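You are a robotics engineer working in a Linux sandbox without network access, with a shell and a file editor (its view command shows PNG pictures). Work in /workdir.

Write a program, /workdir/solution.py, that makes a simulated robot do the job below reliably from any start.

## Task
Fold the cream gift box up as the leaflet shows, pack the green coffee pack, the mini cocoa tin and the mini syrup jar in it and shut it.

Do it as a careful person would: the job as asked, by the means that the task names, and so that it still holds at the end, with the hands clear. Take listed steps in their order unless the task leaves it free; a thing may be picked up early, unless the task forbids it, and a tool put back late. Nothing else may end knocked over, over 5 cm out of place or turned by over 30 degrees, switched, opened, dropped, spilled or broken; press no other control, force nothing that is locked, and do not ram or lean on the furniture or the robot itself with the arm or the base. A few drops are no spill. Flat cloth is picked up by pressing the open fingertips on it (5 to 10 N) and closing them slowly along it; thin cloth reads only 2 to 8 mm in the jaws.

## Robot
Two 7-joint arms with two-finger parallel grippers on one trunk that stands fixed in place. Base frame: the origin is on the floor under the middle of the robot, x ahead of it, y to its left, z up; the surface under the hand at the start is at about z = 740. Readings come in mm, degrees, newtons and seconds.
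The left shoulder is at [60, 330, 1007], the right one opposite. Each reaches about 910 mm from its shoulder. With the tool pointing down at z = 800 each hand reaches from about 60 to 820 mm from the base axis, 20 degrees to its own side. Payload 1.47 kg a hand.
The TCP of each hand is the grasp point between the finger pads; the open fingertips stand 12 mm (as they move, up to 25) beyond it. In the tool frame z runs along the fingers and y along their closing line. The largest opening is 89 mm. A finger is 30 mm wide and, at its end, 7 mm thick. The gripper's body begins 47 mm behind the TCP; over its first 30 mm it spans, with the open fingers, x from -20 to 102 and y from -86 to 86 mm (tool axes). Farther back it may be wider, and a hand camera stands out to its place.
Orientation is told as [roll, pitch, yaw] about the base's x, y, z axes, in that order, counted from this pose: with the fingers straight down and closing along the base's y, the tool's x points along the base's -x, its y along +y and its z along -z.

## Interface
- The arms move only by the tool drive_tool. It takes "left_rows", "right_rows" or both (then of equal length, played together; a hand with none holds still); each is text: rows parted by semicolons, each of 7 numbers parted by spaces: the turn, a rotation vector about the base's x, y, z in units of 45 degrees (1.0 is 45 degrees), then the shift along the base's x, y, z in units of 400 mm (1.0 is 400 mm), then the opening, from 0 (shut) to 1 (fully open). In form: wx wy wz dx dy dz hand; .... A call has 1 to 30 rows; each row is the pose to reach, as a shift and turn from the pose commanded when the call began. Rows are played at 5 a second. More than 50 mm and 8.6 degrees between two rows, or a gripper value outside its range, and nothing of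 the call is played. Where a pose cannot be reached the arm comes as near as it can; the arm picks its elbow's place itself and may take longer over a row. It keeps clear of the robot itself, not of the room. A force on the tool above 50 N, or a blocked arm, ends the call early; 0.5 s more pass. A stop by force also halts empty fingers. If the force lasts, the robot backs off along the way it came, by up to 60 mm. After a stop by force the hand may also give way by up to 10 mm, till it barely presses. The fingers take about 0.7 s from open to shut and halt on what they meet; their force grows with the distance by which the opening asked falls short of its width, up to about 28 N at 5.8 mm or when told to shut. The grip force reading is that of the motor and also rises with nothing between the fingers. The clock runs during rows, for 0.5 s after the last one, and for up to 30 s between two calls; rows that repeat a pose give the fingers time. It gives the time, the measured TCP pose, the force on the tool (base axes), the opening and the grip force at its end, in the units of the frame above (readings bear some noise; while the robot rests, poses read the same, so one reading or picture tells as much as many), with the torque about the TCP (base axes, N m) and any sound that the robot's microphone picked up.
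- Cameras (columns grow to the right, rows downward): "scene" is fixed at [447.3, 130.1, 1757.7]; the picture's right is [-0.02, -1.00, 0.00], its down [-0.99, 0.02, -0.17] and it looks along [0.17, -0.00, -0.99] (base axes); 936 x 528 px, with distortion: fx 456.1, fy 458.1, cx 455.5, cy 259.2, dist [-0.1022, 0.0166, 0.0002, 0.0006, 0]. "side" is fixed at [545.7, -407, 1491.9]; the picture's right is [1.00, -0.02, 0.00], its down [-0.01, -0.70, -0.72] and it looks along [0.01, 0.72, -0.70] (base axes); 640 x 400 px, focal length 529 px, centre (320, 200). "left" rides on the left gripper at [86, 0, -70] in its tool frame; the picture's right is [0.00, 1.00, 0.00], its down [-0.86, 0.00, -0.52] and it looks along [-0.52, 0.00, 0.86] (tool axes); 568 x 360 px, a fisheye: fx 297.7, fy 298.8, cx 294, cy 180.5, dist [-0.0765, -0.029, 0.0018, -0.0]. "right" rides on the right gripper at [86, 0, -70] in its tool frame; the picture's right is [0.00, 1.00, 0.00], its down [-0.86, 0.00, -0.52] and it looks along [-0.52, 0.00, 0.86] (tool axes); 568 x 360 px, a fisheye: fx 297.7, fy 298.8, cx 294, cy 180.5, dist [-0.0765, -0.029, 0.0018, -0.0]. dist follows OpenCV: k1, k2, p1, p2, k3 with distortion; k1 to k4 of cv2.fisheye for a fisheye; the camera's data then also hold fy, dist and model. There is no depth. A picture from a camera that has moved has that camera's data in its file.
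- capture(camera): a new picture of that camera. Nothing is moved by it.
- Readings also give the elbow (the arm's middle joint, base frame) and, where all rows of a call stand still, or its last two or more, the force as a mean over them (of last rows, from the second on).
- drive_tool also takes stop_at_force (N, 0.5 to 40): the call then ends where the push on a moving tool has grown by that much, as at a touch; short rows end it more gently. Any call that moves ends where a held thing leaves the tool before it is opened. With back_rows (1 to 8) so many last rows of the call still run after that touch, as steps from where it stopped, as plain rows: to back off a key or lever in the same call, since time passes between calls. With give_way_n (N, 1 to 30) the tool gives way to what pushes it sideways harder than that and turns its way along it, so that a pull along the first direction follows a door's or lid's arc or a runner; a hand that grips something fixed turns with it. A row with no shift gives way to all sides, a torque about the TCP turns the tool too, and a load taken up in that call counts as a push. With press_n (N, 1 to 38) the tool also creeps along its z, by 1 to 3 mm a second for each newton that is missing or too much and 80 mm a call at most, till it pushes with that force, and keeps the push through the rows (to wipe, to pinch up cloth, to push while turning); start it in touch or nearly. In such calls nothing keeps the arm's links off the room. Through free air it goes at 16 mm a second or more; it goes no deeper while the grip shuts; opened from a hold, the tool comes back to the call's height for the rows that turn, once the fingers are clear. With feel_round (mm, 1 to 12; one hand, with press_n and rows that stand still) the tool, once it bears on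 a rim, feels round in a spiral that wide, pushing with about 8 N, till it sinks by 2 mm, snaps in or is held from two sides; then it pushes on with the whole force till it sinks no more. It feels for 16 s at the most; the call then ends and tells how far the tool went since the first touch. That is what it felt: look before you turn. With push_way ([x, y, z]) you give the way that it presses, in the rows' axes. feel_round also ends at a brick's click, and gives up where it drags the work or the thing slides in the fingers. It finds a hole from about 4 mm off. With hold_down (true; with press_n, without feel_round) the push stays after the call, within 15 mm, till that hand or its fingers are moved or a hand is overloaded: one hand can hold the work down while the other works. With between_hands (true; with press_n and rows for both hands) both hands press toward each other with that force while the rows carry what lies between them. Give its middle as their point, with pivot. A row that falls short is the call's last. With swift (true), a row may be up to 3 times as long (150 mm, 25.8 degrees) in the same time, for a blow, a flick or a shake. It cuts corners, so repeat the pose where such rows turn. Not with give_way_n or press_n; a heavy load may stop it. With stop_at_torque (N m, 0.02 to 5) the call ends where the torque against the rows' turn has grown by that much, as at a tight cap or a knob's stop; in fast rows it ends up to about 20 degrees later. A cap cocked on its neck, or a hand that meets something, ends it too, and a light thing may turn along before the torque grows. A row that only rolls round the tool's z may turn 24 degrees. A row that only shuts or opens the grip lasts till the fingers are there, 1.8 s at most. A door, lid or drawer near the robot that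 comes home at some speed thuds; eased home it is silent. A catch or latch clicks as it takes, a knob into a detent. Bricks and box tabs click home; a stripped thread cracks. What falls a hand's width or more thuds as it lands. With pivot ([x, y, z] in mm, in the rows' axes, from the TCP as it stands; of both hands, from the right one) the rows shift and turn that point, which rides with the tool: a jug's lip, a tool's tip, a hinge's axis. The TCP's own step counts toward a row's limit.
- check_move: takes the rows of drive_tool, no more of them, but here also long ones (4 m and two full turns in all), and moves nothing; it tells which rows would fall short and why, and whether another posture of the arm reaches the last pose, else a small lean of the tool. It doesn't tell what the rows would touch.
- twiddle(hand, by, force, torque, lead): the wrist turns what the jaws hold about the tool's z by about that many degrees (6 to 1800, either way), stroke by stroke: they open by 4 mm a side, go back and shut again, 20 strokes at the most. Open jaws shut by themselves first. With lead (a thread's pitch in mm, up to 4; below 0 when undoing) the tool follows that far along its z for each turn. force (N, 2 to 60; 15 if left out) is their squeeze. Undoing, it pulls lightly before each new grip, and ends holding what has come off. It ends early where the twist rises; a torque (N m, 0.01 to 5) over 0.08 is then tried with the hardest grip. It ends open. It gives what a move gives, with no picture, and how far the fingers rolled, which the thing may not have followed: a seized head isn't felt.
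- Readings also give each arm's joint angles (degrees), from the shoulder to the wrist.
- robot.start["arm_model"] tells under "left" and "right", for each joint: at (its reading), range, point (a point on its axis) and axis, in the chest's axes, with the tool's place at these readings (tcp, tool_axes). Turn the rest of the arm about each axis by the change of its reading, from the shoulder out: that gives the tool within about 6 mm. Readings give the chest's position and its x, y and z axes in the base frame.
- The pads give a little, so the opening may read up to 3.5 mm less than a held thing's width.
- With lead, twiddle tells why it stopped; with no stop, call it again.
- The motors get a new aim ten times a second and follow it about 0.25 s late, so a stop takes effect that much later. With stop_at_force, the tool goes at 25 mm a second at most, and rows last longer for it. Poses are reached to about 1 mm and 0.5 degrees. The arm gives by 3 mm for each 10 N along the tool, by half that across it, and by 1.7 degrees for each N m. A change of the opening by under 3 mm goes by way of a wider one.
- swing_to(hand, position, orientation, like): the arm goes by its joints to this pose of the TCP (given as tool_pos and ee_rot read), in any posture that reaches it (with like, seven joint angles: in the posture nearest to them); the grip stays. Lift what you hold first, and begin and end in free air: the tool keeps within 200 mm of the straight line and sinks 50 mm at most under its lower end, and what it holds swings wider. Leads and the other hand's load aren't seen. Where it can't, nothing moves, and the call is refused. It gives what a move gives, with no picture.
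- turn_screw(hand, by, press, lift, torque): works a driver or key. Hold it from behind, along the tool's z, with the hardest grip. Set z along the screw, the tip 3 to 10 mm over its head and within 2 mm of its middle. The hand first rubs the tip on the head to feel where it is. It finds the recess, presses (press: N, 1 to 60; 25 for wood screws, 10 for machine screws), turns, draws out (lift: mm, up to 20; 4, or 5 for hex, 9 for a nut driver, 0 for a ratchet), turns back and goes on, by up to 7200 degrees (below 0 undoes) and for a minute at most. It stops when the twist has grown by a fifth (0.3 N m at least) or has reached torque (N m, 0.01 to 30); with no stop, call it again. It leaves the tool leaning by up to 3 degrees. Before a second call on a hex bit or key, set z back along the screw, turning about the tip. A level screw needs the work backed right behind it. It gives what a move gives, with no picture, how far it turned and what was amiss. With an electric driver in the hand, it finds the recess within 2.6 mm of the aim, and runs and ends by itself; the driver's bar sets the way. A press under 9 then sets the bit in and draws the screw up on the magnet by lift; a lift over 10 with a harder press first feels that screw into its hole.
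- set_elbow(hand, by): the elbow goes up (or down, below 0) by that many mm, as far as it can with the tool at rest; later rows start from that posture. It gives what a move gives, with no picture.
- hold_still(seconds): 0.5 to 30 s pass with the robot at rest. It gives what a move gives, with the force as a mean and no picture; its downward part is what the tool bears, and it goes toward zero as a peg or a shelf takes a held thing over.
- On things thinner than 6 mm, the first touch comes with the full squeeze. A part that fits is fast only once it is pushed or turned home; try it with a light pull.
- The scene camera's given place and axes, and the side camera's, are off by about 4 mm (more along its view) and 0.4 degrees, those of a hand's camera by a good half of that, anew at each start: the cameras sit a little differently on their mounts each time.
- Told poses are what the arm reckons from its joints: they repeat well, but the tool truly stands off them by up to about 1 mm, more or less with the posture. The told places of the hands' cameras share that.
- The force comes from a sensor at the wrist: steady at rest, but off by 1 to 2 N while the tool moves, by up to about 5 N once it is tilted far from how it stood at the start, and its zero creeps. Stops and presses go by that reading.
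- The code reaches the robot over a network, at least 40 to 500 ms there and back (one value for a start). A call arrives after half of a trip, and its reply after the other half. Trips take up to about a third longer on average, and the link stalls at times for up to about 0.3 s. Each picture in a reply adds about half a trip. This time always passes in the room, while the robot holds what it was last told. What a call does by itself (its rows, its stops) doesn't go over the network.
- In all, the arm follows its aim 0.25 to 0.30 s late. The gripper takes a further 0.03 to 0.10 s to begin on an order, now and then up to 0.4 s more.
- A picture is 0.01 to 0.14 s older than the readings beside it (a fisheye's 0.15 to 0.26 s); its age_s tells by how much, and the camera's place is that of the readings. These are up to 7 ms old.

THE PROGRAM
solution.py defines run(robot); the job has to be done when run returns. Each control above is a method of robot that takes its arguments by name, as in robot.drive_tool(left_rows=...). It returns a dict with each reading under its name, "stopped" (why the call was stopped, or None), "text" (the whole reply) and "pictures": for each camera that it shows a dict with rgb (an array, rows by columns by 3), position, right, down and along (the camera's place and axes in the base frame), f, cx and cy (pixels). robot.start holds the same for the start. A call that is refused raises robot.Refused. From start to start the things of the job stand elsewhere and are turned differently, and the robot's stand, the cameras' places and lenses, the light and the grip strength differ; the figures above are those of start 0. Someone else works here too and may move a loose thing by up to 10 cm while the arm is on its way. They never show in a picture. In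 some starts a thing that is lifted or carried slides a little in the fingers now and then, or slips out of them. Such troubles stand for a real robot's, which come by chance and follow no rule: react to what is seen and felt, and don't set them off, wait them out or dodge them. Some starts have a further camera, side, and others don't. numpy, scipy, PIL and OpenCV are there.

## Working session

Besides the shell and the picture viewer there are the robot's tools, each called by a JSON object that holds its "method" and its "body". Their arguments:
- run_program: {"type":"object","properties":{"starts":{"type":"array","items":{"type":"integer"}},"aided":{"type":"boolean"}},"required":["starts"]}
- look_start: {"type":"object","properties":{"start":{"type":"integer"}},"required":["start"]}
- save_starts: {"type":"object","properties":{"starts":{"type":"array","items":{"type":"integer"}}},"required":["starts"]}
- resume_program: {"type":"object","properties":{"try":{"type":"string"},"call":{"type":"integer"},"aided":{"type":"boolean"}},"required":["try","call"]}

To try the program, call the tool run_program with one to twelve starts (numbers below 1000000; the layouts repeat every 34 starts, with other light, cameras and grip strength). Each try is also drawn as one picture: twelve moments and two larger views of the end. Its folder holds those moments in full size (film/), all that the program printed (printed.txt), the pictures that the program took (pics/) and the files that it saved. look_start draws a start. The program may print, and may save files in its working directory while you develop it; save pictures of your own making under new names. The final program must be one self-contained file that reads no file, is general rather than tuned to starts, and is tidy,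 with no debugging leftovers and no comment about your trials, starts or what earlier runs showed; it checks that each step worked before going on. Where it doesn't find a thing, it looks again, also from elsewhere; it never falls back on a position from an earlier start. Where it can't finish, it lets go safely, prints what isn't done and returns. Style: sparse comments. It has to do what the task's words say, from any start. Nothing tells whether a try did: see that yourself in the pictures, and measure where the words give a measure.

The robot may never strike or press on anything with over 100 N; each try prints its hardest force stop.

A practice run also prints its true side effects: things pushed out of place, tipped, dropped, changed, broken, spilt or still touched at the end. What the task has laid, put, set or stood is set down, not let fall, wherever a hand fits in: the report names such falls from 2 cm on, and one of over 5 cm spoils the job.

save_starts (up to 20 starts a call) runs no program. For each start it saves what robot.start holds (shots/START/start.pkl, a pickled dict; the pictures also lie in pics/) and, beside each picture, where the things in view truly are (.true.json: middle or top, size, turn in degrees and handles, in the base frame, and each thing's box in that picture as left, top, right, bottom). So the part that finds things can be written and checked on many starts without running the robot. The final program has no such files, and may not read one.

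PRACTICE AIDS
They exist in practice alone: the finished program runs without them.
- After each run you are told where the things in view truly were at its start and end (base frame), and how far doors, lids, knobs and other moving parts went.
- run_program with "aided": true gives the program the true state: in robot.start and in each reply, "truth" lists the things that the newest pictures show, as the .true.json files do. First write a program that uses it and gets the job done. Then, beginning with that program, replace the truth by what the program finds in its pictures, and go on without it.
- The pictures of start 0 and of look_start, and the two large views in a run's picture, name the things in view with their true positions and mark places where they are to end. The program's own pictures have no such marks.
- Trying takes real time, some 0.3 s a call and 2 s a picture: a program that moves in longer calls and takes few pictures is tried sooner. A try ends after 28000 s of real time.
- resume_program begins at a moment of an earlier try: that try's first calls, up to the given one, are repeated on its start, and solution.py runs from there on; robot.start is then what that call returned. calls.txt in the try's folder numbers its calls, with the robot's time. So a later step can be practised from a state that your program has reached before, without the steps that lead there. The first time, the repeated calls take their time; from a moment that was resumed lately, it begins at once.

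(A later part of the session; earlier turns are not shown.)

```bash
cd /workdir; cat dev/folding.py dev/packing.py
```

```text
def stand_off(R, normal):
    """How far the shut fingers stand out from their tip's middle along a direction."""
    return max(normal @ R @ p for x in (-1, 1) for y in (-1, 1) for p in ([15 * x, 6 * y, 0], [8 * x, 13 * y, -10]))


def hold_front(site, h):
    """Sees to it that this hand holds the front wall upright, and gives its pose."""
    rig = site.rig
    if not rig.holder('front wall'):
        bring_home(site)
    if rig.holder('front wall') != h:
        box, side = site.box, SIDE[h]
        astride = front_grip(box, 60 * side, side, 24, lean=7)
        rig.enter(h, [backed(astride, 70), astride], later=[tipped(box, astride, 32), leaned(box, astride, 58), astride])
        rig.go(h, astride, step=25, touch=15)
        rig.take(h, 'front wall', 1.2, 5)
        rig.release(OTHER[h], 24, 90)
    return rig.cmd[h]


def raise_back(site):
    """Creases the back wall's hinge by tipping the base up, then bends that wall well past upright."""
    grip = hold_front(site, 'right')
    rig, box = site.rig, site.box

    def push(angle, r, below=0):
        return box.at([HALF_DEPTH + r * cos(angle), 40, r * sin(angle) - below], rot(X, -35) @ tool(-Z, X), 0, tip(0, -15))

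    def pushes(*steps):
        return [push(*step) for step in steps]

    pin = pin_path(box, 73, 50, rot(Y, 22) @ rot(X, -28) @ tool(-Z, X))
    rig.perform('left', ('left', pin, 25, lambda: rig.press('left', 30)),
                ('right', [tipped(box, grip, a) for a in (*range(10, 91, 10), 80, 70, 60, 50, 40)], 18, lambda: note(rig, 'tipped', 'right')),
                ('left', [pin[-1], shifted(pin[-1], 6 * Z)], 8),
                ('left', [backed(pin[-1], 65), push(50, 240)], 40),
                ('right', [tipped(box, grip, a) for a in (30, 20, 10, 0)], 18),
                ('left', pushes((38, 220), (35, 208, 20), *[(a, 196, 22) for a in (40, 50, 60, 70)]), 20),
                ('right', [leaned(box, grip, 70)], 20),
                ('left', pushes((80, 196, 22), (90, 196, 30)), 20),
                ('right', [leaned(box, grip, 45)], 20),
                ('left', pushes((98, 150), (105, 115), (115, 110)), 20),
                ('left', pushes((125, 110), (135, 110), (143, 110), (148, 110)), 8, lambda: note(rig, 'pushed', 'left')),
                ('left', pushes((130, 110), (115, 110), (100, 110), (85, 110), (80, 150), (75, 196), (75, 230)), 20),
                ('right', [grip], 20))
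    site.loose.add('lid')
    site.confirm('back', 68, 52)


def ear_sweep(box, side, end, wall_angle):
    """The shut fingertips push an ear of the front (end -1) or back (end 1) wall round its hinge."""
    hinge = np.array([end * HALF_DEPTH, side * EAR_HINGE, CARD / 2])
    up = np.array([end * cos(wall_angle), 0, sin(wall_angle)])
    inward = np.array([-end * sin(wall_angle), 0, cos(wall_angle)])
    path = []
    for a in (*range(-20, 141, 20), 155):
        along, normal = cos(a) * side * Y + sin(a) * inward, cos(a) * inward - sin(a) * side * Y
        R = leaning(side, -side * Y, 45, np.interp(a, [60, 140], [0, 20]) * (end > 0))
        path.append(box.at(hinge + 20 * up + 30 * along - (stand_off(R, normal) + CARD / 2) * normal, R, 0))
    return path


def fold_side(site, side):
    """Turns both ears of one side in, then tips the base to get under the side wall and raises that."""
    h, other = HAND[side], HAND[-side]
    grip = hold_front(site, other)
    site.locate()
    rig, box = site.rig, site.box

    def at(u, v, w, lean=45, point=None):
        return box.at([u, side * v, w], leaning(side, -side * Y, lean), 0, point)

    def under(v, w, lean=45):
        return at(-22, v, w, lean, tip(0, 15))

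    rear, front = ear_sweep(box, side, 1, site.angles['back']), ear_sweep(box, side, -1, 90)
    rise = [under(HALF_WIDTH + r * cos(a), r * sin(a), lean)
            for a, r, lean in ((22, 97, 45), (34, 96, 45), (47, 96, 42), (60, 97, 36), (74, 97, 30), (88, 97, 25))]
    rig.perform(h, (h, [at(95, 175, 65), *rear], 14, lambda: note(rig, 'rear', h)),
                (h, [*rear[-2:3:-1], at(0, 160, 40), at(-75, 160, 40)], 25),
                (h, front, 14, lambda: note(rig, 'front', h)),
                (h, [*front[-2:3:-1], at(-25, 170, 45), under(220, 55), under(218, 26)], 25),
                (other, [tipped(box, grip, 16), tipped(box, grip, 32)], 18),
                (h, [under(190, 26)], 15),
                (other, [leaned(box, grip, 58)], 10),
                (h, rise, 14, lambda: note(rig, 'risen', h)),
                (h, [*rise[-2:1:-1], under(185, 70, 40), under(185, 110, 35)], 25),
                (other, [grip], 20))
    site.shape({h + ' front ear': 83, h + ' back ear': 76})
    site.confirm(h + ' wall', 36, 18)


def draw_down(site, h, floor, rest, forward=0.):
    """Moves a pinch down, free of sideways load, until the fingertips are this low or the push is high."""
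    rig, R = site.rig, site.box.R
    for _ in range(14):
        f = R.T @ (rig.force(h) - rest)
        if rig.point(h, tip(0))[2] < TABLE + floor or f[2] > 41:
            break
        rig.move(h, R @ [f[0] / 5 - forward, np.clip(f[1] / 2, -2, 2), -5 if f[2] < 22 else -2.5], step=3)
    rig.bear(h, 5, rest)


def take_ears(site):
    """The right hand pinches both ears of its side and draws the back one down, which sets its wall upright."""
    hold_front(site, 'left')
    rig = site.rig

    def at(u, w, gap, v=EAR_HINGE):
        return site.box.at([u, -v, w], leaning(-1, -X, 0, 9), gap)

    for attempt in range(3):
        site.locate()
        rig.enter('right', [at(7, 80, 30, 96), at(7, 26, 30), at(0, 0, 0)])
        rig.go('right', at(7, 27, 30, 96), step=20, touch=15)
        rest = rig.force('right')
        rig.go('right', at(7, 27, 10), step=4)
        rig.take('right', 'pair of ears', 1.5, 6.5)
        draw_down(site, 'right', max(8, 28 - .75 * (90 - site.angles['back'])), rest, 1)
        note(rig, 'ears', 'right')
        if site.gauge('back', 86) > 80:
            rig.release('left', 24, 90)
            site.locate()
            return site.confirm('front', 90, 80)
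        rig.release('right', 30, 70)
        site.gauge('back', 68)
    raise Trouble('the back wall could not be drawn upright')


def roll_over(site, side):
    """Stands a side wall up, rolls its inner wall over the ears and presses the tabs into their slots."""
    rig, box, h = site.rig, site.box, HAND[side]

    def at(v, w, gap, lean=0, point=None, u=-4, yaw=0):
        return box.at([u, side * v, w], leaning(side, rot(Z, side * yaw) @ -X, lean, 8), gap, point)

    def heel(v, w, lean, yaw):
        return at(v, w, 0, lean, tip(0, 0, -side * (13 + yaw / 15)) - 10 * Z, -12, yaw)

    def inner(v, w, lean, gap, u=-12, yaw=0):
        return at(v, w, gap, lean, tip(gap, 0, -side * (gap / 2 + 3)), u, yaw)

    def approach(yaw):
        if h + ' rim' in site.angles:
            return [heel(150, 28, 20, yaw), heel(125, 45, 15, yaw / 2), inner(100, 62, 8, 20), inner(80, 60, 0, 36)]
        rise = [heel(HALF_WIDTH + r * cos(a), r * sin(a), lean, yaw * min(1, 1.4 - a / 100)) for a, r, lean in
                ((14, 130, 20), (18, 102, 24), (30, 98, 30), (45, 96, 34), (60, 96, 32), (75, 96, 28), (88, 96, 25))]
        return rise + [inner(90 - r * sin(a) + 5 * cos(a), 54 + r * cos(a), lean, gap, yaw=yaw * max(60 - a, 0) / 130)
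                       for a, r, lean, gap in ((20, 38, 20, 10), (40, 35, 15, 20), (60, 31, 10, 28), (80, 28, 5, 36))]

    down = [inner(63, 54, 0, 36), *[inner(63, w, 0, 36, -4) for w in (42, 30, 18)]]
    clicks = rig.clicks
    for attempt in range(3):
        path = rig.enter(h, *[approach(yaw) + down for yaw in (0, 25, 50)], later=[at(89, 100, 0)]).path
        rig.go(h, *path[:-8], step=14)
        rig.go(h, *path[-8:], step=8)
        note(rig, 'down', h)
        site.shape({h + ' ' + part: angle for part, angle in LOCKED.items()})
        rest = rig.force(h)
        rig.go(h, *[at(EAR_HINGE - .25 * (gap - 10), 18, gap) for gap in (28, 28, 20, 20, 14, 14, 10, 10)], step=4)
        if rig.grip(h, 6.3) < 11.5:
            note(rig, 'squeezed', h)
            draw_down(site, h, 13, rest)
        note(rig, 'drawn', h)
        rig.grip(h, 16)
        rig.go(h, at(89, 16, 30), at(89, 66, 30), step=15)
        rig.grip(h, 0)
        note(rig, 'let go', h)
        rest = rig.force(h)
        rig.go(h, at(89, 60, 0), step=10)
        if rig.feel(h, -Z, 3, 8, 2):
            rig.bear(h, 20 if rig.clicks > clicks else 28, rest)
        note(rig, 'rim at %.1f' % (rig.point(h, tip(0))[2] - TABLE), h)
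        rig.go(h, at(89, 64, 0), at(89, 100, 0), step=15)
        if rig.clicks > clicks:
            return site.locked.add(h)
    raise Trouble('the tabs of the %s wall did not click home' % h)


def hold_side(site, side):
    rig, h = site.rig, HAND[side]
    site.locate()
    astride = site.box.at([-12, side * EAR_HINGE, 38], leaning(side, -X, 0, 16), 28)
    rig.enter(h, [backed(astride, 50), astride])
    rig.go(h, astride, step=25, touch=15)
    rig.take(h, 'side wall', 8, 11.5)
    rig.move(h, -3 * Z)


def lock_left(site):
    if 'left' not in site.locked:
        take_ears(site)
        roll_over(site, 1)


def lock_right(site):
    rig = site.rig
    if 'right' not in site.locked:
        hold_side(site, 1)
        if rig.holder('pair of ears'):
            rig.release('right', 30, 90)
        site.loose.discard('front')
        site.shape({'front': 84, 'back': 85})
        site.locate()
        roll_over(site, -1)
        rig.release('left', 28, 70)
    rig.park('right')


def grasp(frame, item, lean, width, floor=0.):
    """The left hand astride an item that stands at a frame, leaning to that frame's -x."""
    return frame.at([0, 0, floor + item.size[2] - 14], leaning(1, -X, 0, lean), min(width + 20, SPAN))


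def slot_of(site, item):
    return site.box.sub([*item.slot, 0])


def carry_path(site, pick, put):
    """Low, and round the open lid."""
    gate = site.box.out([np.clip(400 - site.box.o[0], -25, 25), 250, 0])
    up, over = shifted(pick, CARRY * Z), shifted(put, CARRY * Z)
    gate[2] = up[0][2]
    first, second = (np.linalg.norm(gate - pose[0]) for pose in (up, over))
    return [up, (gate, *between(up, over, first / (first + second))[1:]), over]


def grasps(site, item, turns, leans):
    """The ways to take an item (heading, lean, width) that keep fingers and camera off its neighbours, roomiest first."""
    found = []
    for turn, lean in itertools.product(turns, leans):
        heading = wrap(turn + (site.box.yaw if item.round else item.frame.yaw))
        width = item.size[0] if turn % 180 else item.size[1]
        points = [(x, y * (width / 2 + 20), 0) for x in (-22, 0, 15) for y in (-1, 1)]
        points += [(x, y, 0) for x in (-100, -130) for y in (-22, 22)] * (lean > 20)
        room = site.clearance(Frame.flat(*item.frame.o[:2], heading).out(points), item).min()
        if room > 0:
            found.append((min(room, 12) - .3 * lean - .03 * abs(wrap(heading - site.box.yaw - 30)), heading, lean, width))
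    return [way[1:] for way in sorted(found, reverse=True)]


def free_spot(site, item):
    """A clear place beside the box, within easy reach."""
    spots = [site.box.out([x, y, 0]) for x in range(-40, 161, 20) for y in range(220, 341, 20)]
    return max((spot for spot in spots if spot[0] > site.edges[0] + 50),
               key=lambda spot: min(site.clearance(spot, item), 95) - .1 * np.linalg.norm(spot - site.box.out([0, 260, 0])))


def plan_pick(site, item):
    """A grasp and a plan that take an item to its slot, or else to a spot where it is easier to take."""
    options = []
    for direct in (True, False):
        turns = range(0, 360, 30) if item.round else range(0, 360, 180 if direct else 90)
        ways, paths = grasps(site, item, turns, (16, 26) if direct else (5, 16, 28, 40))[:8], []
        spots = [None if direct else Frame.flat(*free_spot(site, item)[:2], 0 if width == item.size[1] else 80) for _, _, width in ways]
        for (heading, lean, width), spot in zip(ways, spots):
            pick = grasp(Frame.flat(*item.frame.o[:2], heading), item, lean, width)
            put = grasp(spot or slot_of(site, item), item, lean, width)
            carry = carry_path(site, pick, put) if direct else [shifted(pose, CARRY * Z) for pose in (pick, put)]
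            paths.append([shifted(pick, HOVER * Z), pick, *carry, put])
        if paths:
            plan = site.rig.choose('left', paths, enough=12)
            options.append((min(plan.least, 12) + 4 * direct, plan, ways[plan.number], spots[plan.number]))
            if plan.least > 8:
                break
    if not options:
        raise Trouble('there is no room to take the ' + item.name)
    return max(options, key=lambda option: option[0])[1:]


def set_down(site, put, width):
    """Lowers the load until it bears, lets go and backs off."""
    rig = site.rig
    rig.go('left', shifted(put, 22 * Z, 0), step=12, touch=8)
    if rig.feel('left', -Z, 2.5, 32, 2) is None:
        raise Trouble('the load met no floor')
    note(rig, 'down at %.1f' % (rig.cmd['left'][0] - put[0])[2], 'left')
    rig.release('left', width + 7, 90)


def pack(site, item):
    rig = site.rig
    for attempt in range(6):
        site.find(item)
        plan, (heading, lean, width), spot = plan_pick(site, item)
        rig.follow('left', plan)
        before = item.frame
        if not site.spot(item, site.look('left')):
            rig.park('left')
            continue
        turn = 0 if item.round else wrap(2 * (item.frame.yaw - before.yaw)) / 2
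        if np.linalg.norm(item.frame.o - before.o) > 12 or abs(turn) > 12:
            continue
        pick = grasp(Frame.flat(*item.frame.o[:2], heading + turn), item, lean, width)
        rig.go('left', shifted(pick, 50 * Z), step=25)
        rig.go('left', pick, step=12, touch=8)
        rig.take('left', item.name, width - 5, width + 4)
        if spot:
            put = grasp(spot, item, lean, width)
            rig.go('left', *[shifted(pose, CARRY * Z, 0) for pose in (pick, put)], step=25)
            set_down(site, put, width)
            continue
        carry = carry_path(site, pick, grasp(slot_of(site, item), item, lean, width, CARD))
        rig.go('left', *[shifted(pose, 0, 0) for pose in carry[:2]], step=25)
        site.locate()
        put = grasp(slot_of(site, item), item, lean, width, CARD)
        rig.go('left', shifted(put, CARRY * Z, 0), step=25)
        set_down(site, put, width)
        item.packed = True
        return
    raise Trouble('the %s could not be taken' % item.name)
```

```bash
cd /workdir; cat dev/closing.py dev/main.py dev/shim.py; cat tmp/mock.py
```

```text
def lid_frame(box, opening, back=85):
    """x from the hinge along the lid, z out of its inner face."""
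    return box.sub([HALF_DEPTH + HEIGHT * cos(back), 0, CARD / 2 + HEIGHT * sin(back)], rot(Y, opening - 180))


def tuck_frame(box, angle):
    return lid_frame(box, 95).sub([LID, 0, 0], rot(Y, -angle))


def bend_tuck(site):
    """Bends the tuck flap just so far that its spring will hold the lid shut."""
    hold_side(site, 1)
    rig, box = site.rig, site.box

    def at(angle, gap, y=-58):
        return tuck_frame(box, angle).at([24, y, 0], tool(Y, -X), gap)

    start = site.angles.get('tuck', 0)
    rig.enter('right', [at(start, 36, -150), at(start, 36), at(60, 0), at(114, 0)])
    rig.go('right', at(start, 36), step=20, touch=10)
    rig.take('right', 'tuck flap', 1.2, 5)
    rig.go('right', *[at(a, 0) for a in (15, 30, 45, 60, 75, 90, 102, 114, 100, 85, 70, 58) if a > start])
    site.shape({'tuck': 58})
    rig.release('right', 30, 95)
    rig.release('left', 24, 50)


def fold_wing(site, side):
    """Folds a wing flat onto the lid, so that it springs back to square. The other hand holds the lid by its tuck."""
    site.locate()
    rig, h, other = site.rig, HAND[side], HAND[-side]
    lid = lid_frame(site.box, 95)

    def at(angle):
        along, normal = cos(angle) * side * Y + sin(angle) * Z, cos(angle) * Z - sin(angle) * side * Y
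        yaw = np.interp(angle, [0, 90, 170], [-15, 0, 25])
        R = tool(-side * Y - np.tan(np.radians(yaw)) * Z - .2 * X, X)
        return lid.at([58, side * WING_HINGE, 0] + 31 * along - (stand_off(R, normal) + CARD / 2) * normal, R, 0)

    sweep = [at(a) for a in (-25, *range(0, 161, 20), 170, 180)]
    holds = [tuck_frame(site.box, 58).at([9, side * v, 0], tool(-X, -side * Y), 32) for v in (40, 0, -40)]
    rig.go(other, rig.enter(other, *[[backed(hold, 60), hold] for hold in holds]).path[1], step=25, touch=10)
    rig.take(other, 'tuck flap', 1.2, 5)
    rig.move(other, -3 * Z)
    rig.enter(h, [backed(sweep[0], 50)] + sweep)
    rig.go(h, *sweep, step=10, turn=5)
    note(rig, 'wing', h)
    rig.go(h, *sweep[-2:3:-1], step=20)
    rig.go(h, backed(rig.cmd[h], 60), step=25)
    rig.release(other, 24, 60)
    rig.park(other)
    site.look_from(site.box.out([0, 50 * side, 0]), [-X, rot(Z, -35) @ -X], 280)
    site.confirm(h + ' wing', 92, 45)


def lid_path(box, camera, start, back):
    """Poses that take the corner of lid and tuck, swing it down, lead the tuck in and press the lid shut."""
    def slant(opening):
        return np.clip(40, 65 - opening, 97 - opening)

    def at(opening, x, z, gap, finger):
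        R = tool([-cos(slant(opening)), 0, sin(slant(opening))], camera)
        lid = lid_frame(box, opening, np.interp(start - opening, [8, 25], [back, 92]))
        return lid.at([x, 10, z], R, gap, tip(gap, 0, finger * np.sign(R[2, 1]) * gap / 2))

    def corner(opening, bend, wide=0.):
        gap = (27 * sin(bend) + CARD) / cos(slant(opening)) + wide
        return at(opening, LID + 27 * cos(bend) + CARD / 2, 27 * sin(bend), gap, 1)

    take = [backed(corner(start, 56, 16), 55), corner(start, 56, 16), corner(start, 75, 10), corner(start - 2, 90, 4)]
    swing = [corner(opening, np.interp(opening, [45, 80], [120, 100])) for opening in (85, 75, 65, 55, 45) if opening < start - 5]
    lead = [corner(36, 122), corner(29, 122), corner(23, 118), corner(19, 108)]
    return take + swing + lead + [at(opening, LID - 26, -CARD / 2, 60, -1) for opening in (17, 8, -1)]


def gauge_lid(site):
    """Finds the lid's angle from the whole outline of the box, seen from its right side."""
    site.rig.park('right')
    site.shape({'back': 91, 'lid': 88})
    sides = [site.box.R @ rot(Z, angle) @ -Y for angle in (0, -35, 35)]
    view, _ = site.look_from(site.box.out([0, -110, 0]), sides, 230)
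    site.locate()
    options = [{'lid': lid, 'tuck': 92 if lid > 62 else 56} for lid in range(88, -1, -4)]
    shares = [np.divide(*met([view], card_shape({**site.angles, **option}), site.box)) for option in options]
    site.shape(options[np.argmax(shares - .004 * np.arange(len(options)))])
    note(site.rig, 'lid angle %d %s' % (site.angles['lid'], np.array(shares[:8]) * 100))
    return site.angles['lid']


def shut_lid(site):
    """The right hand takes the corner of lid and tuck between its fingers; the left one backs the box."""
    site.locate(HANDS)
    rig, box, back = site.rig, site.box, site.angles['back']
    start = 180 - back - site.angles.get('lid', 0)
    paths = [lid_path(box, camera, start, back) for camera in (-Y, Y)]
    if start < 27:
        paths = [[backed(path[-3], 50)] + path[-3:] for path in paths]
    plan = rig.enter('right', *paths)
    R = rot(Z, -25) @ leaning(1, X, 60, -15)
    stop = box.at([HALF_DEPTH + 33 * cos(back) + 1.6 + stand_off(R, -X), 22, 33], R, 0)
    way = [shifted(stop, box.R @ by) for by in ([25, 50, 50], [12, 0, 0], [0, 0, 0])]
    rig.enter('left', way, beside=plan)
    rig.go('left', *way[1:], step=20)
    rest = rig.force('right')[2]
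    rig.go('right', *plan.path[:-6], step=9, turn=4)
    for pose in plan.path[-6:]:
        rig.go('right', pose, step=6, turn=4)
        note(rig, 'lid', 'right')
        if rig.force('right')[2] - rest > 12:
            break
    rig.grip('right', 66)
    rig.go('right', backed(rig.cmd['right'], 60), step=12)
    rig.go('left', *way[1::-1], step=20)
    if gauge_lid(site) < 82:
        raise Trouble('the lid did not stay shut')


def steps_for(site):
    return [('find the box', site.survey),
            ('raise the front wall', lambda: raise_front(site)),
            ('raise the back wall', lambda: raise_back(site)),
            ('turn in the left ears', lambda: fold_side(site, 1)),
            ('turn in the right ears', lambda: fold_side(site, -1)),
            ('lock the left wall', lambda: lock_left(site)),
            ('lock the right wall', lambda: lock_right(site)),
            *[('pack the ' + item.name, lambda item=item: pack(site, item)) for item in site.items],
            ('bend the tuck flap', lambda: bend_tuck(site)),
            ('fold the right wing', lambda: fold_wing(site, -1)),
            ('fold the left wing', lambda: fold_wing(site, 1)),
            ('shut the lid', lambda: shut_lid(site))]


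def stand_back(site):
    """Sets down any load, lets go and takes both hands away."""
    rig = site.rig
    for h in HANDS:
        try:
            if h in rig.held and rig.gap(h) > 20:
                rig.feel(h, -Z, 2, 90, 3)
            if h in rig.held:
                rig.release(h, min(rig.gap(h) + 18, SPAN), 70)
            elif rig.cmd[h][0][2] < TABLE + 150:
                rig.go(h, backed(rig.cmd[h], 70), step=15)
        except (Trouble, rig.robot.Refused) as trouble:
            print('While letting go:', trouble)
    try:
        rig.park(*HANDS)
    except (Trouble, rig.robot.Refused) as trouble:
        print('While moving away:', trouble)


def work(site):
    steps = steps_for(site)
    for number, (name, step) in enumerate(steps):
        for attempt in range(3):
            try:
                note(site.rig, '== ' + name)
                step()
                break
            except (Trouble, site.rig.robot.Refused) as trouble:
                print('Trouble in the step "%s": %s' % (name, trouble))
                stand_back(site)
        else:
            print('Not done:', ', '.join(name for name, _ in steps[number:]))
            return
    stand_back(site)
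    print('The box is folded, packed and shut.')


def run(robot):
    work(Site(Rig(robot)))


# ---- dev shim ----
import builtins, json, time
np.set_printoptions(precision=1,suppress=True,linewidth=200)
_log=open('log.txt','w')
_jl=open('joints.txt','w')
def print(*a): builtins.print(*a,file=_log,flush=True)
MODEL={'left': {'at': [-66.89, -62.67, 31.98, 135.38, 28.77, 101.67, 135.32], 'range': [[-175.0, 175.0], [-116.0, 118.0], [-175.0, 175.0], [-3.0, 181.0], [-175.0, 175.0], [-95.0, 178.0], [-175.0, 175.0]], 'point': [[60.0, 330.0, 0.0], [60.0, 330.0, 0.0], [-42.2, 90.6, 134.5], [-8.6, 98.5, 174.1], [246.7, 297.7, 310.0], [246.7, 297.7, 310.0], [301.0, 350.9, 213.0]], 'axis': [[0.0, 0.0, -1.0], [-0.9198, 0.3925, 0.0], [0.3487, 0.8171, -0.4592], [-0.6847, 0.5566, 0.4705], [-0.6977, -0.6872, -0.2025], [-0.7016, 0.7126, -0.001], [-0.0009, 0.0006, 1.0]], 'slides': [False, False, False, False, False, False, False], 'tcp': [301.1, 350.8, 63.2], 'tool_axes': [[-1.0, 0.0021, -0.0009], [0.0021, 1.0, -0.0006], [0.0009, -0.0006, -1.0]]}, 'right': {'at': [36.18, 12.6, 6.88, 90.8, -1.54, 76.71, -136.75], 'range': [[-175.0, 175.0], [-116.0, 118.0], [-175.0, 175.0], [-3.0, 181.0], [-175.0, 175.0], [-95.0, 178.0], [-175.0, 175.0]], 'point': [[60.0, -330.0, 0.0], [60.0, -330.0, 0.0], [111.6, -292.3, 285.9], [148.9, -257.2, 274.6], [406.1, -18.1, 271.1], [406.1, -18.1, 271.1], [461.5, 34.0, 174.1]], 'axis': [[0.0, 0.0, 1.0], [-0.5903, 0.8072, 0.0], [0.1761, 0.1288, 0.9759], [-0.6804, 0.7323, 0.0261], [0.7088, 0.6668, -0.2302], [-0.6852, 0.7284, -0.0001], [-0.0001, -0.0003, -1.0]], 'slides': [False, False, False, False, False, False, False], 'tcp': [461.4, 33.9, 24.3], 'tool_axes': [[-1.0, -0.0001, 0.0001], [-0.0001, 1.0, -0.0003], [-0.0001, -0.0003, -1.0]]}}
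TRUTH={}; FRESH={}
class Spy:
    def __init__(s,robot):
        s.r=robot; s.start=dict(robot.start); s.start.setdefault('arm_model',MODEL); s.Refused=robot.Refused; s.n=0; s.t=s.start.get('t',0); s.note(s.start)
    def note(s,r):
        s.t=r.get('t',s.t)
        if 'left_joint angles' in r: _jl.write(json.dumps([s.n]+[r[h+k] for h in HANDS for k in('_joint angles','_tool_pos','_ee_rot','_elbow','_force','_finger_gap')])+'\n'); _jl.flush()
        if r.get('truth'):
            FRESH.clear()
            for t in r['truth']: k=t['name'].replace('cream gift box ',''); TRUTH[k]=FRESH[k]=t
        odd={k:v for k,v in r.items() if k not in('text','truth','pictures','t','stopped','arm_model','taken','age_s') and not k.startswith(('left_','right_','chest','stops so far','stopped')) and 'joints allow' not in k}
        if odd or r.get('stopped'): print('   ! call',s.n,(r.get('stopped') or '')[:90],str(odd)[:200])
    def __getattr__(s,name):
        def f(**kw):
            s.n+=1; r=getattr(s.r,name)(**kw); s.note(r)
            if name=='swing_to': print('   swing',kw['hand'],np.array(kw['like']).round(),np.array(r[kw['hand']+'_joint angles']).round(),r['t'])
            return r
        return f
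PIV={'front wall':(-51.4,0),'back wall':(51.4,0),'left outer wall':(0,93.2),'right outer wall':(0,-93.2),'cream gift box':(0,0)}
def truebox():
    t=TRUTH['cream gift box']; P=[];Q=[]
    for k,uv in PIV.items():
        if k in FRESH: P.append(uv); Q.append(FRESH[k].get('pivot',FRESH[k]['centre'])[:2])
    yaw=t['yaw']+90
    if len(P)<3: return Frame.flat(*t['centre'][:2],yaw)
    P=np.array(P,float);Q=np.array(Q,float); p=P-P.mean(0); q=Q-Q.mean(0)
    y2=np.degrees(np.arctan2((p[:,0]*q[:,1]-p[:,1]*q[:,0]).sum(),(p*q).sum())); yaw=yaw+np.clip(wrap(y2-yaw),-.5,.5)*.7
    return Frame.flat(*(Q.mean(0)-rot(Z,yaw)[:2,:2]@P.mean(0)),yaw)
SHORT={'front wall':'F','back wall':'B','lid':'lid','tuck flap':'tuck'}
for s_,S_ in(('left','L'),('right','R')): SHORT.update({s_+' front ear':S_+'fe',s_+' back ear':S_+'be',s_+' outer wall':S_+'o',s_+' wall top':S_+'t',s_+' inner wall':S_+'i',s_+' lid wing':S_+'w'})
def st(rig,tag,h=None,B=None):
    t=TRUTH.get('cream gift box')
    s='%s c%d t%.0f '%(tag,rig.robot.n,rig.robot.t)
    if h: s+='F%s gap%.1f/%.1f '%(rig.force(h) if B is None else B.R.T@rig.force(h),rig.gap(h),rig.reply.get(h+'_finger_force',0))
    if t: s+=' '.join('%s%s%.0f'%(v,'=' if k in FRESH else '~',TRUTH[k]['now']) for k,v in SHORT.items() if k in TRUTH and abs(TRUTH[k]['now'])>1.5)+' box%s %.0f t%s'%([int(c) for c in t['centre']],wrap(t['yaw']+90),t['tilt'])
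    print(s)
def snap(rig,c,name):
    p=rig.robot.capture(camera=c)['pictures'][c]; cv2.imwrite(name+'.png',p['rgb'][...,::-1]); json.dump({k:(v.tolist() if hasattr(v,'tolist') else v) for k,v in p.items() if k!='rgb'},open(name+'.json','w')); return p

def note(rig,tag,h=None): st(rig,tag+(' '+h[0].upper() if h else ''),h)

import pickle, base64
def _fr(f): return f and (f.o.tolist(),f.R.tolist())
def save_state(site,name):
    r=site.rig
    pickle.dump(dict(step=name,n=r.robot.n,box=_fr(site.box),edges=site.edges,wall=r.wall,leaflet=_fr(r.leaflet),mounts={k:v.tolist() for k,v in site.mounts.items()},
        angles=site.angles,loose=site.loose,locked=site.locked,items=[(_fr(i.frame),i.packed) for i in site.items],held=r.held,cmd={h:(c[0].tolist(),c[1].tolist(),float(c[2])) for h,c in r.cmd.items()},truth=TRUTH),open('state_%d.pkl'%r.robot.n,'wb'))
def load_state(robot,text):
    d=pickle.loads(base64.b64decode(text)); TRUTH.update(d['truth']); spy=Spy(robot); spy.n=d['n']; site=Site(Rig(spy)); r=site.rig
    fr=lambda f: f and Frame(f[0],np.array(f[1]))
    site.box,site.edges,r.wall,r.leaflet,site.angles,site.loose,r.held=fr(d['box']),d['edges'],d['wall'],fr(d['leaflet']),d['angles'],d['loose'],d['held']
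    for k,v in d['mounts'].items(): site.mounts[k][:]=v
    for i,(f,p) in zip(site.items,d['items']): i.frame,i.packed=fr(f),p
    r.cmd={h:(np.array(c[0]),np.array(c[1]),c[2]) for h,c in d['cmd'].items()}
    site.locked=d.get('locked',set()); site.shape({})
    return site,d['step']
_steps_for=steps_for
FIRST=LAST=None
def steps_for(site):
    steps=_steps_for(site); names=[n for n,_ in steps]
    steps=steps[names.index(FIRST) if FIRST else 0:names.index(LAST)+1 if LAST else None]
    def wrapped(name,step):
        def f():
            if hasattr(site.rig.robot,'n'): save_state(site,name)
            step()
            if name==LAST: save_state(site,(names+[''])[names.index(name)+1]); raise Done
        return f
    return [(n,wrapped(n,s)) for n,s in steps]
class Done(Exception): pass
VERB=False
_play=Rig.play
def _vplay(rig,paths,*a,**k):
    _play(rig,paths,*a,**k)
    if VERB:
        h=list(paths)[0]; B=truebox() if TRUTH else WORLD
        st(rig,'   . %s %s'%(h[0].upper(),B.into(rig.point(h,tip(rig.gap(h))))),h)
Rig.play=_vplay
import sys,pickle,time,io,traceback; sys.path.insert(0,'/workdir/tmp')
from sim import *
import importlib.util,shutil,tempfile
_f=tempfile.mktemp('.py'); open(_f,'w').write(''.join(open('/workdir/dev/%s.py'%k).read() for k in 'core eyes site opening folding packing closing main'.split()))
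_s=importlib.util.spec_from_file_location('S',_f); S=importlib.util.module_from_spec(_s); _s.loader.exec_module(S); np.set_printoptions(precision=1,suppress=True,linewidth=200)
L=pickle.load(open('/workdir/tmp/layouts.pkl','rb'))
L[23]['leaflet']=(815,196,5); L[25]['leaflet']=(820,130,0)
THR=int(os.environ.get('THR',5))
def mock(i,verbose=False,until=None):
    l=L[i]; start=pickle.load(open(f'/workdir/shots/{i}/start.pkl','rb')); out=[]; cur=['']; worst={}
    def note(rig,tag,h=None):
        if tag.startswith('=='): cur[0]=tag[3:]
        if tag.startswith('plan'):
            v=int(tag.split()[3]); worst[cur[0]]=min(worst.get(cur[0],99),v)
        if verbose and (not until or until==cur[0]): print(tag,h or '','t%.0f'%rig.robot.t)
    S.note=note; S.print=lambda *a: out.append(' '.join(map(str,a))) if not verbose else print(*a)
    def survey(s):
        s.edges=l['edges']; s.rig.wall=l['edges'][2]; s.rig.park('right'); s.rig.leaflet=Frame.flat(*l['leaflet']); s.box=Frame.flat(*l['box'])
        sides=[-X,-Y,X,Y]
        for _ in range(2):
            v,k=s.look_from(s.box.out([50,0,0]),sides); sides=[sides[k-2],sides[k-1],sides[k-3]] if len(sides)==4 else sides
        s.shape({})
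        for it,p in zip(s.items,l['items']): it.frame=Frame.flat(p[0],p[1],p[2]+90)
    T=S.Site
    T.survey=survey; T.look=lambda s,c:None; T.locate=lambda s,free=():0.; T.spot_items=lambda s,v:None; T.spot=lambda s,i,v:True; T.gauge=lambda s,n,a:(s.shape({n:a}),a)[1]
    def feel(s,h,way,force,far,step): s.move(h,way*(22 if far==32 else 3)); return force
    def take(s,h,what,a,b): s.grip(h,0); s.held[h]=what,-1
    S.Rig.feel=feel; S.Rig.take=take; S.Rig.press=lambda *a:None; S.Rig.bear=lambda s,*a:setattr(s,'clicks',s.clicks+1); S.met=lambda *a:(1,1)
    def lrun(s,rig,h,push): rig.go(h,s.low(20,8),s.low(-7),s.low(5),*s.swap(5),*s.arc(5)); return True
    S.Lift.run=lrun
    if not hasattr(S,'_sd'): S._sd=S.set_down
    def sd(site,put,width):
        h=site.rig.held['left'][0]; S._sd(site,put,width); it=[k for k in site.items if k.name==h][0]
        if np.linalg.norm((put[0]-site.box.o)[:2])>130:
            p=put[0]+put[1]@tip(put[2]); a=np.degrees(np.arctan2(-put[1][1,0],-put[1][0,0])); it.frame=Frame.flat(p[0],p[1],a+(90 if width>60 else 0)); out.append('relay '+h)
    S.set_down=sd
    if not hasattr(S,'_ch'): S._ch=S.Rig.choose
    def choose(s,h,paths,*a,**k):
        p=S._ch(s,h,paths,*a,**k)
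        if verbose and p.least<THR and (not until or until==cur[0]): print('LOW',h,p.least,p.number,len(paths)); explain(s,h,p.path+list(k.get('later',[])))
        return p
    S.Rig.choose=choose
    m=Mock(start); site=S.Site(S.Rig(m)); t0=time.time()
    for name,step in S.steps_for(site):
        note(site.rig,'== '+name)
        try: step()
        except S.Trouble as e:
            out.append('FAIL %s: %s'%(name,e))
            if 'seat' in name and 'did not' in str(e): out.pop(); continue
            break
        if name==until: break
    return site,'%2d home %s t%.0f cpu%.0f low %s %s'%(i,site.box.o[:2].round(),m.t,time.time()-t0,{k:v for k,v in worst.items() if v<12},out)
if __name__=='__main__':
    if sys.argv[1]=='v': print(mock(int(sys.argv[2]),True,*sys.argv[3:])[1])
    else:
        import multiprocessing as mp
        def f(i): return mock(i)[1]
        with mp.Pool(2) as p:
            for r in p.imap(f,range(34) if sys.argv[1]=='all' else map(int,sys.argv[1:])): print(r,flush=True)
```

{"method": "run_program", "body": {"starts": [37,44]}}

```text
start 37: the program ran to its end; ended at 673 s after 400 calls; force stops 0; side effects: none; picture: runs/055_start37/film.png
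truly, at the start (base frame, mm): cream gift box middle [607.0, 103.0, 741.0], turned -160.0 degrees; green coffee pack middle [677.0, 304.0, 756.0], turned 112.0 degrees; cream gift box inside top [608.0, 99.0, 743.0], turned -160.0 degrees; mini cocoa tin middle [769.0, 353.0, 758.0], turned 75.0 degrees; mini syrup jar middle [502.0, 467.0, 760.0], turned -133.0 degrees; cream gift box right inner wall middle [441.0, 44.0, 741.0], turned to -0.0 degrees (shut 90.0, open 0.0); cream gift box right wall top middle [468.0, 53.0, 741.0], turned to -0.0 degrees (shut 90.0, open 0.0); cream gift box right outer wall middle [495.0, 63.0, 741.0], turned to -0.0 degrees (shut 90.0, open 0.0); cream gift box right back ear middle [527.0, -6.0, 741.0], turned to 0.0 degrees (shut 90.0, open 0.0); cream gift box right front ear middle [476.0, 137.0, 741.0], turned to -0.0 degrees (shut 90.0, open 0.0); cream gift box right lid wing middle [564.0, -75.0, 741.0], turned to 0.0 degrees (shut 90.0, open 0.0); cream gift box back wall middle [633.0, 30.0, 741.0], turned to -0.0 degrees (shut 90.0, open 0.0); cream gift box front wall middle [581.0, 175.0, 741.0], turned to 0.0 degrees (shut 90.0, open 0.0); cream gift box lid middle [658.0, -41.0, 741.0], turned to -0.0 degrees (shut 90.0, open 0.0); cream gift box tuck flap middle [682.0, -108.0, 741.0], turned to 0.0 degrees (shut 90.0, open 0.0); cream gift box left back ear middle [738.0, 70.0, 741.0], turned to 0.0 degrees (shut 90.0, open 0.0)
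truly, at the end (base frame, mm): cream gift box middle [479.0, 13.0, 741.0], turned -90.0 degrees; green coffee pack middle [483.0, 61.0, 759.0], turned 91.0 degrees; cream gift box inside top [483.0, 13.0, 743.0], turned -90.0 degrees; mini cocoa tin middle [501.0, 7.0, 761.0], turned 38.0 degrees; mini syrup jar middle [469.0, -34.0, 763.0], turned 168.0 degrees; cream gift box left wall top middle [478.0, 104.0, 793.0], turned to 88.6 degrees (shut 90.0, open 0.0); cream gift box left front ear middle [446.0, 103.0, 768.0], turned to 89.4 degrees (shut 90.0, open 0.0); cream gift box left outer wall middle [478.0, 107.0, 767.0], turned to 89.4 degrees (shut 90.0, open 0.0); cream gift box left lid wing middle [478.0, 96.0, 774.0], turned to 88.8 degrees (shut 90.0, open 0.0); cream gift box left inner wall middle [478.0, 100.0, 768.0], turned to 90.6 degrees (shut 90.0, open 0.0); cream gift box left back ear middle [507.0, 104.0, 765.0], turned to 89.4 degrees (shut 90.0, open 0.0); cream gift box tuck flap middle [429.0, 13.0, 770.0], turned to 90.1 degrees (shut 90.0, open 0.0); cream gift box front wall middle [424.0, 13.0, 767.0], turned to 83.6 degrees (shut 90.0, open 0.0); cream gift box lid middle [479.0, 13.0, 792.0], turned to 88.7 degrees (shut 90.0, open 0.0); cream gift box right wall top middle [479.0, -77.0, 793.0], turned to 89.9 degrees (shut 90.0, open 0.0); cream gift box right front ear middle [447.0, -77.0, 768.0], turned to 89.4 degrees (shut 90.0, open 0.0)
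truly, parts that move: cream gift box right inner wall turns from 90 (shut) to 0 (open) degrees: -0 at the start, -0 to 103 on the way, 89.2 at the end; cream gift box right wall top turns from 90 (shut) to 0 (open) degrees: -0 at the start, -0 to 91.7 on the way, 89.9 at the end; cream gift box right outer wall turns from 90 (shut) to 0 (open) degrees: -0 at the start, -0 to 90.5 on the way, 89.4 at the end; cream gift box right back ear turns from 90 (shut) to 0 (open) degrees: 0 at the start, -0.8 to 143.6 on the way, 89.4 at the end; cream gift box right front ear turns from 90 (shut) to 0 (open) degrees: -0 at the start, -0 to 149.4 on the way, 89.4 at the end; cream gift box right lid wing turns from 90 (shut) to 0 (open) degrees: 0 at the start, -1.3 to 172 on the way, 89.2 at the end; cream gift box back wall turns from 90 (shut) to 0 (open) degrees: -0 at the start, -0 to 139.6 on the way, 91.5 at the end; cream gift box front wall turns from 90 (shut) to 0 (open) degrees: 0 at the start, 0 to 91.4 on the way, 83.6 at the end
The box is folded, packed and shut.

start 44: the program ran to its end; ended at 755 s after 468 calls; force stops 1, the hardest at 50 N; side effects: none; picture: runs/055_start44/film.png
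truly, at the start (base frame, mm): cream gift box middle [538.0, 111.0, 741.0], turned -101.0 degrees; green coffee pack middle [530.0, 480.0, 756.0], turned -97.0 degrees; cream gift box inside top [541.0, 110.0, 743.0], turned -101.0 degrees; mini cocoa tin middle [765.0, 465.0, 758.0], turned -54.0 degrees; mini syrup jar middle [472.0, 405.0, 760.0], turned 14.0 degrees; cream gift box right front ear middle [441.0, 16.0, 741.0], turned to -0.0 degrees (shut 90.0, open 0.0); cream gift box front wall middle [462.0, 126.0, 741.0], turned to 0.0 degrees (shut 90.0, open 0.0); cream gift box right outer wall middle [514.0, -6.0, 741.0], turned to -0.0 degrees (shut 90.0, open 0.0); cream gift box right wall top middle [508.0, -34.0, 741.0], turned to -0.0 degrees (shut 90.0, open 0.0); cream gift box right inner wall middle [503.0, -61.0, 741.0], turned to 0.0 degrees (shut 90.0, open 0.0); cream gift box left inner wall middle [572.0, 283.0, 741.0], turned to 0.0 degrees (shut 90.0, open 0.0); cream gift box left front ear middle [486.0, 236.0, 741.0], turned to -0.0 degrees (shut 90.0, open 0.0); cream gift box left wall top middle [567.0, 256.0, 741.0], turned to -0.0 degrees (shut 90.0, open 0.0); cream gift box right back ear middle [589.0, -14.0, 741.0], turned to 0.0 degrees (shut 90.0, open 0.0); cream gift box left outer wall middle [561.0, 228.0, 741.0], turned to -0.0 degrees (shut 90.0, open 0.0); cream gift box back wall middle [613.0, 96.0, 741.0], turned to -0.0 degrees (shut 90.0, open 0.0)
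truly, at the end (base frame, mm): cream gift box middle [463.0, 30.0, 741.0], turned -89.0 degrees; green coffee pack middle [465.0, 79.0, 759.0], turned -89.0 degrees; cream gift box inside top [467.0, 30.0, 743.0], turned -89.0 degrees; mini cocoa tin middle [483.0, 22.0, 761.0], turned -78.0 degrees; mini syrup jar middle [448.0, -18.0, 763.0], turned -12.0 degrees; cream gift box left wall top middle [461.0, 120.0, 793.0], turned to 87.2 degrees (shut 90.0, open 0.0); cream gift box left front ear middle [429.0, 119.0, 768.0], turned to 89.4 degrees (shut 90.0, open 0.0); cream gift box left outer wall middle [461.0, 123.0, 767.0], turned to 89.4 degrees (shut 90.0, open 0.0); cream gift box left lid wing middle [461.0, 112.0, 773.0], turned to 88.7 degrees (shut 90.0, open 0.0); cream gift box left inner wall middle [461.0, 116.0, 768.0], turned to 92.0 degrees (shut 90.0, open 0.0); cream gift box left back ear middle [490.0, 120.0, 765.0], turned to 89.4 degrees (shut 90.0, open 0.0); cream gift box lid middle [463.0, 30.0, 792.0], turned to 89.3 degrees (shut 90.0, open 0.0); cream gift box tuck flap middle [413.0, 29.0, 769.0], turned to 89.6 degrees (shut 90.0, open 0.0); cream gift box front wall middle [408.0, 29.0, 767.0], turned to 83.2 degrees (shut 90.0, open 0.0); cream gift box back wall middle [513.0, 30.0, 767.0], turned to 91.5 degrees (shut 90.0, open 0.0); cream gift box right wall top middle [464.0, -61.0, 793.0], turned to 87.8 degrees (shut 90.0, open 0.0)
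truly, parts that move: cream gift box right front ear turns from 90 (shut) to 0 (open) degrees: -0 at the start, -0 to 158.5 on the way, 89.4 at the end; cream gift box front wall turns from 90 (shut) to 0 (open) degrees: 0 at the start, 0 to 91.6 on the way, 83.2 at the end; cream gift box right outer wall turns from 90 (shut) to 0 (open) degrees: -0 at the start, -0 to 90.5 on the way, 89.4 at the end; cream gift box right wall top turns from 90 (shut) to 0 (open) degrees: -0 at the start, -0 to 89.5 on the way, 87.8 at the end; cream gift box right inner wall turns from 90 (shut) to 0 (open) degrees: 0 at the start, 0 to 108.5 on the way, 91.4 at the end; cream gift box left inner wall turns from 90 (shut) to 0 (open) degrees: 0 at the start, 0 to 108 on the way, 92 at the end; cream gift box left front ear turns from 90 (shut) to 0 (open) degrees: -0 at the start, -0 to 154.6 on the way, 89.4 at the end; cream gift box left wall top turns from 90 (shut) to 0 (open) degrees: -0 at the start, -0 to 90.8 on the way, 87.2 at the end
Trouble in the step "turn in the right ears": a move was stopped: stopped in row 10 (right hand): the force on the tool passed its limit at 50 N (the readings are from after the stop); the commanded pose is now the measured one
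Trouble in the step "turn in the right ears": the front wall is not in the fingers: they read 7.2 mm
Trouble in the step "pack the coffee pack": the coffee pack is not in the fingers: they read 0.0 mm
The box is folded, packed and shut.
```

View /workdir/runs/056_start44/film.png

```text
The path /workdir/runs/056_start44/film.png does not exist. Please provide a valid path.
```

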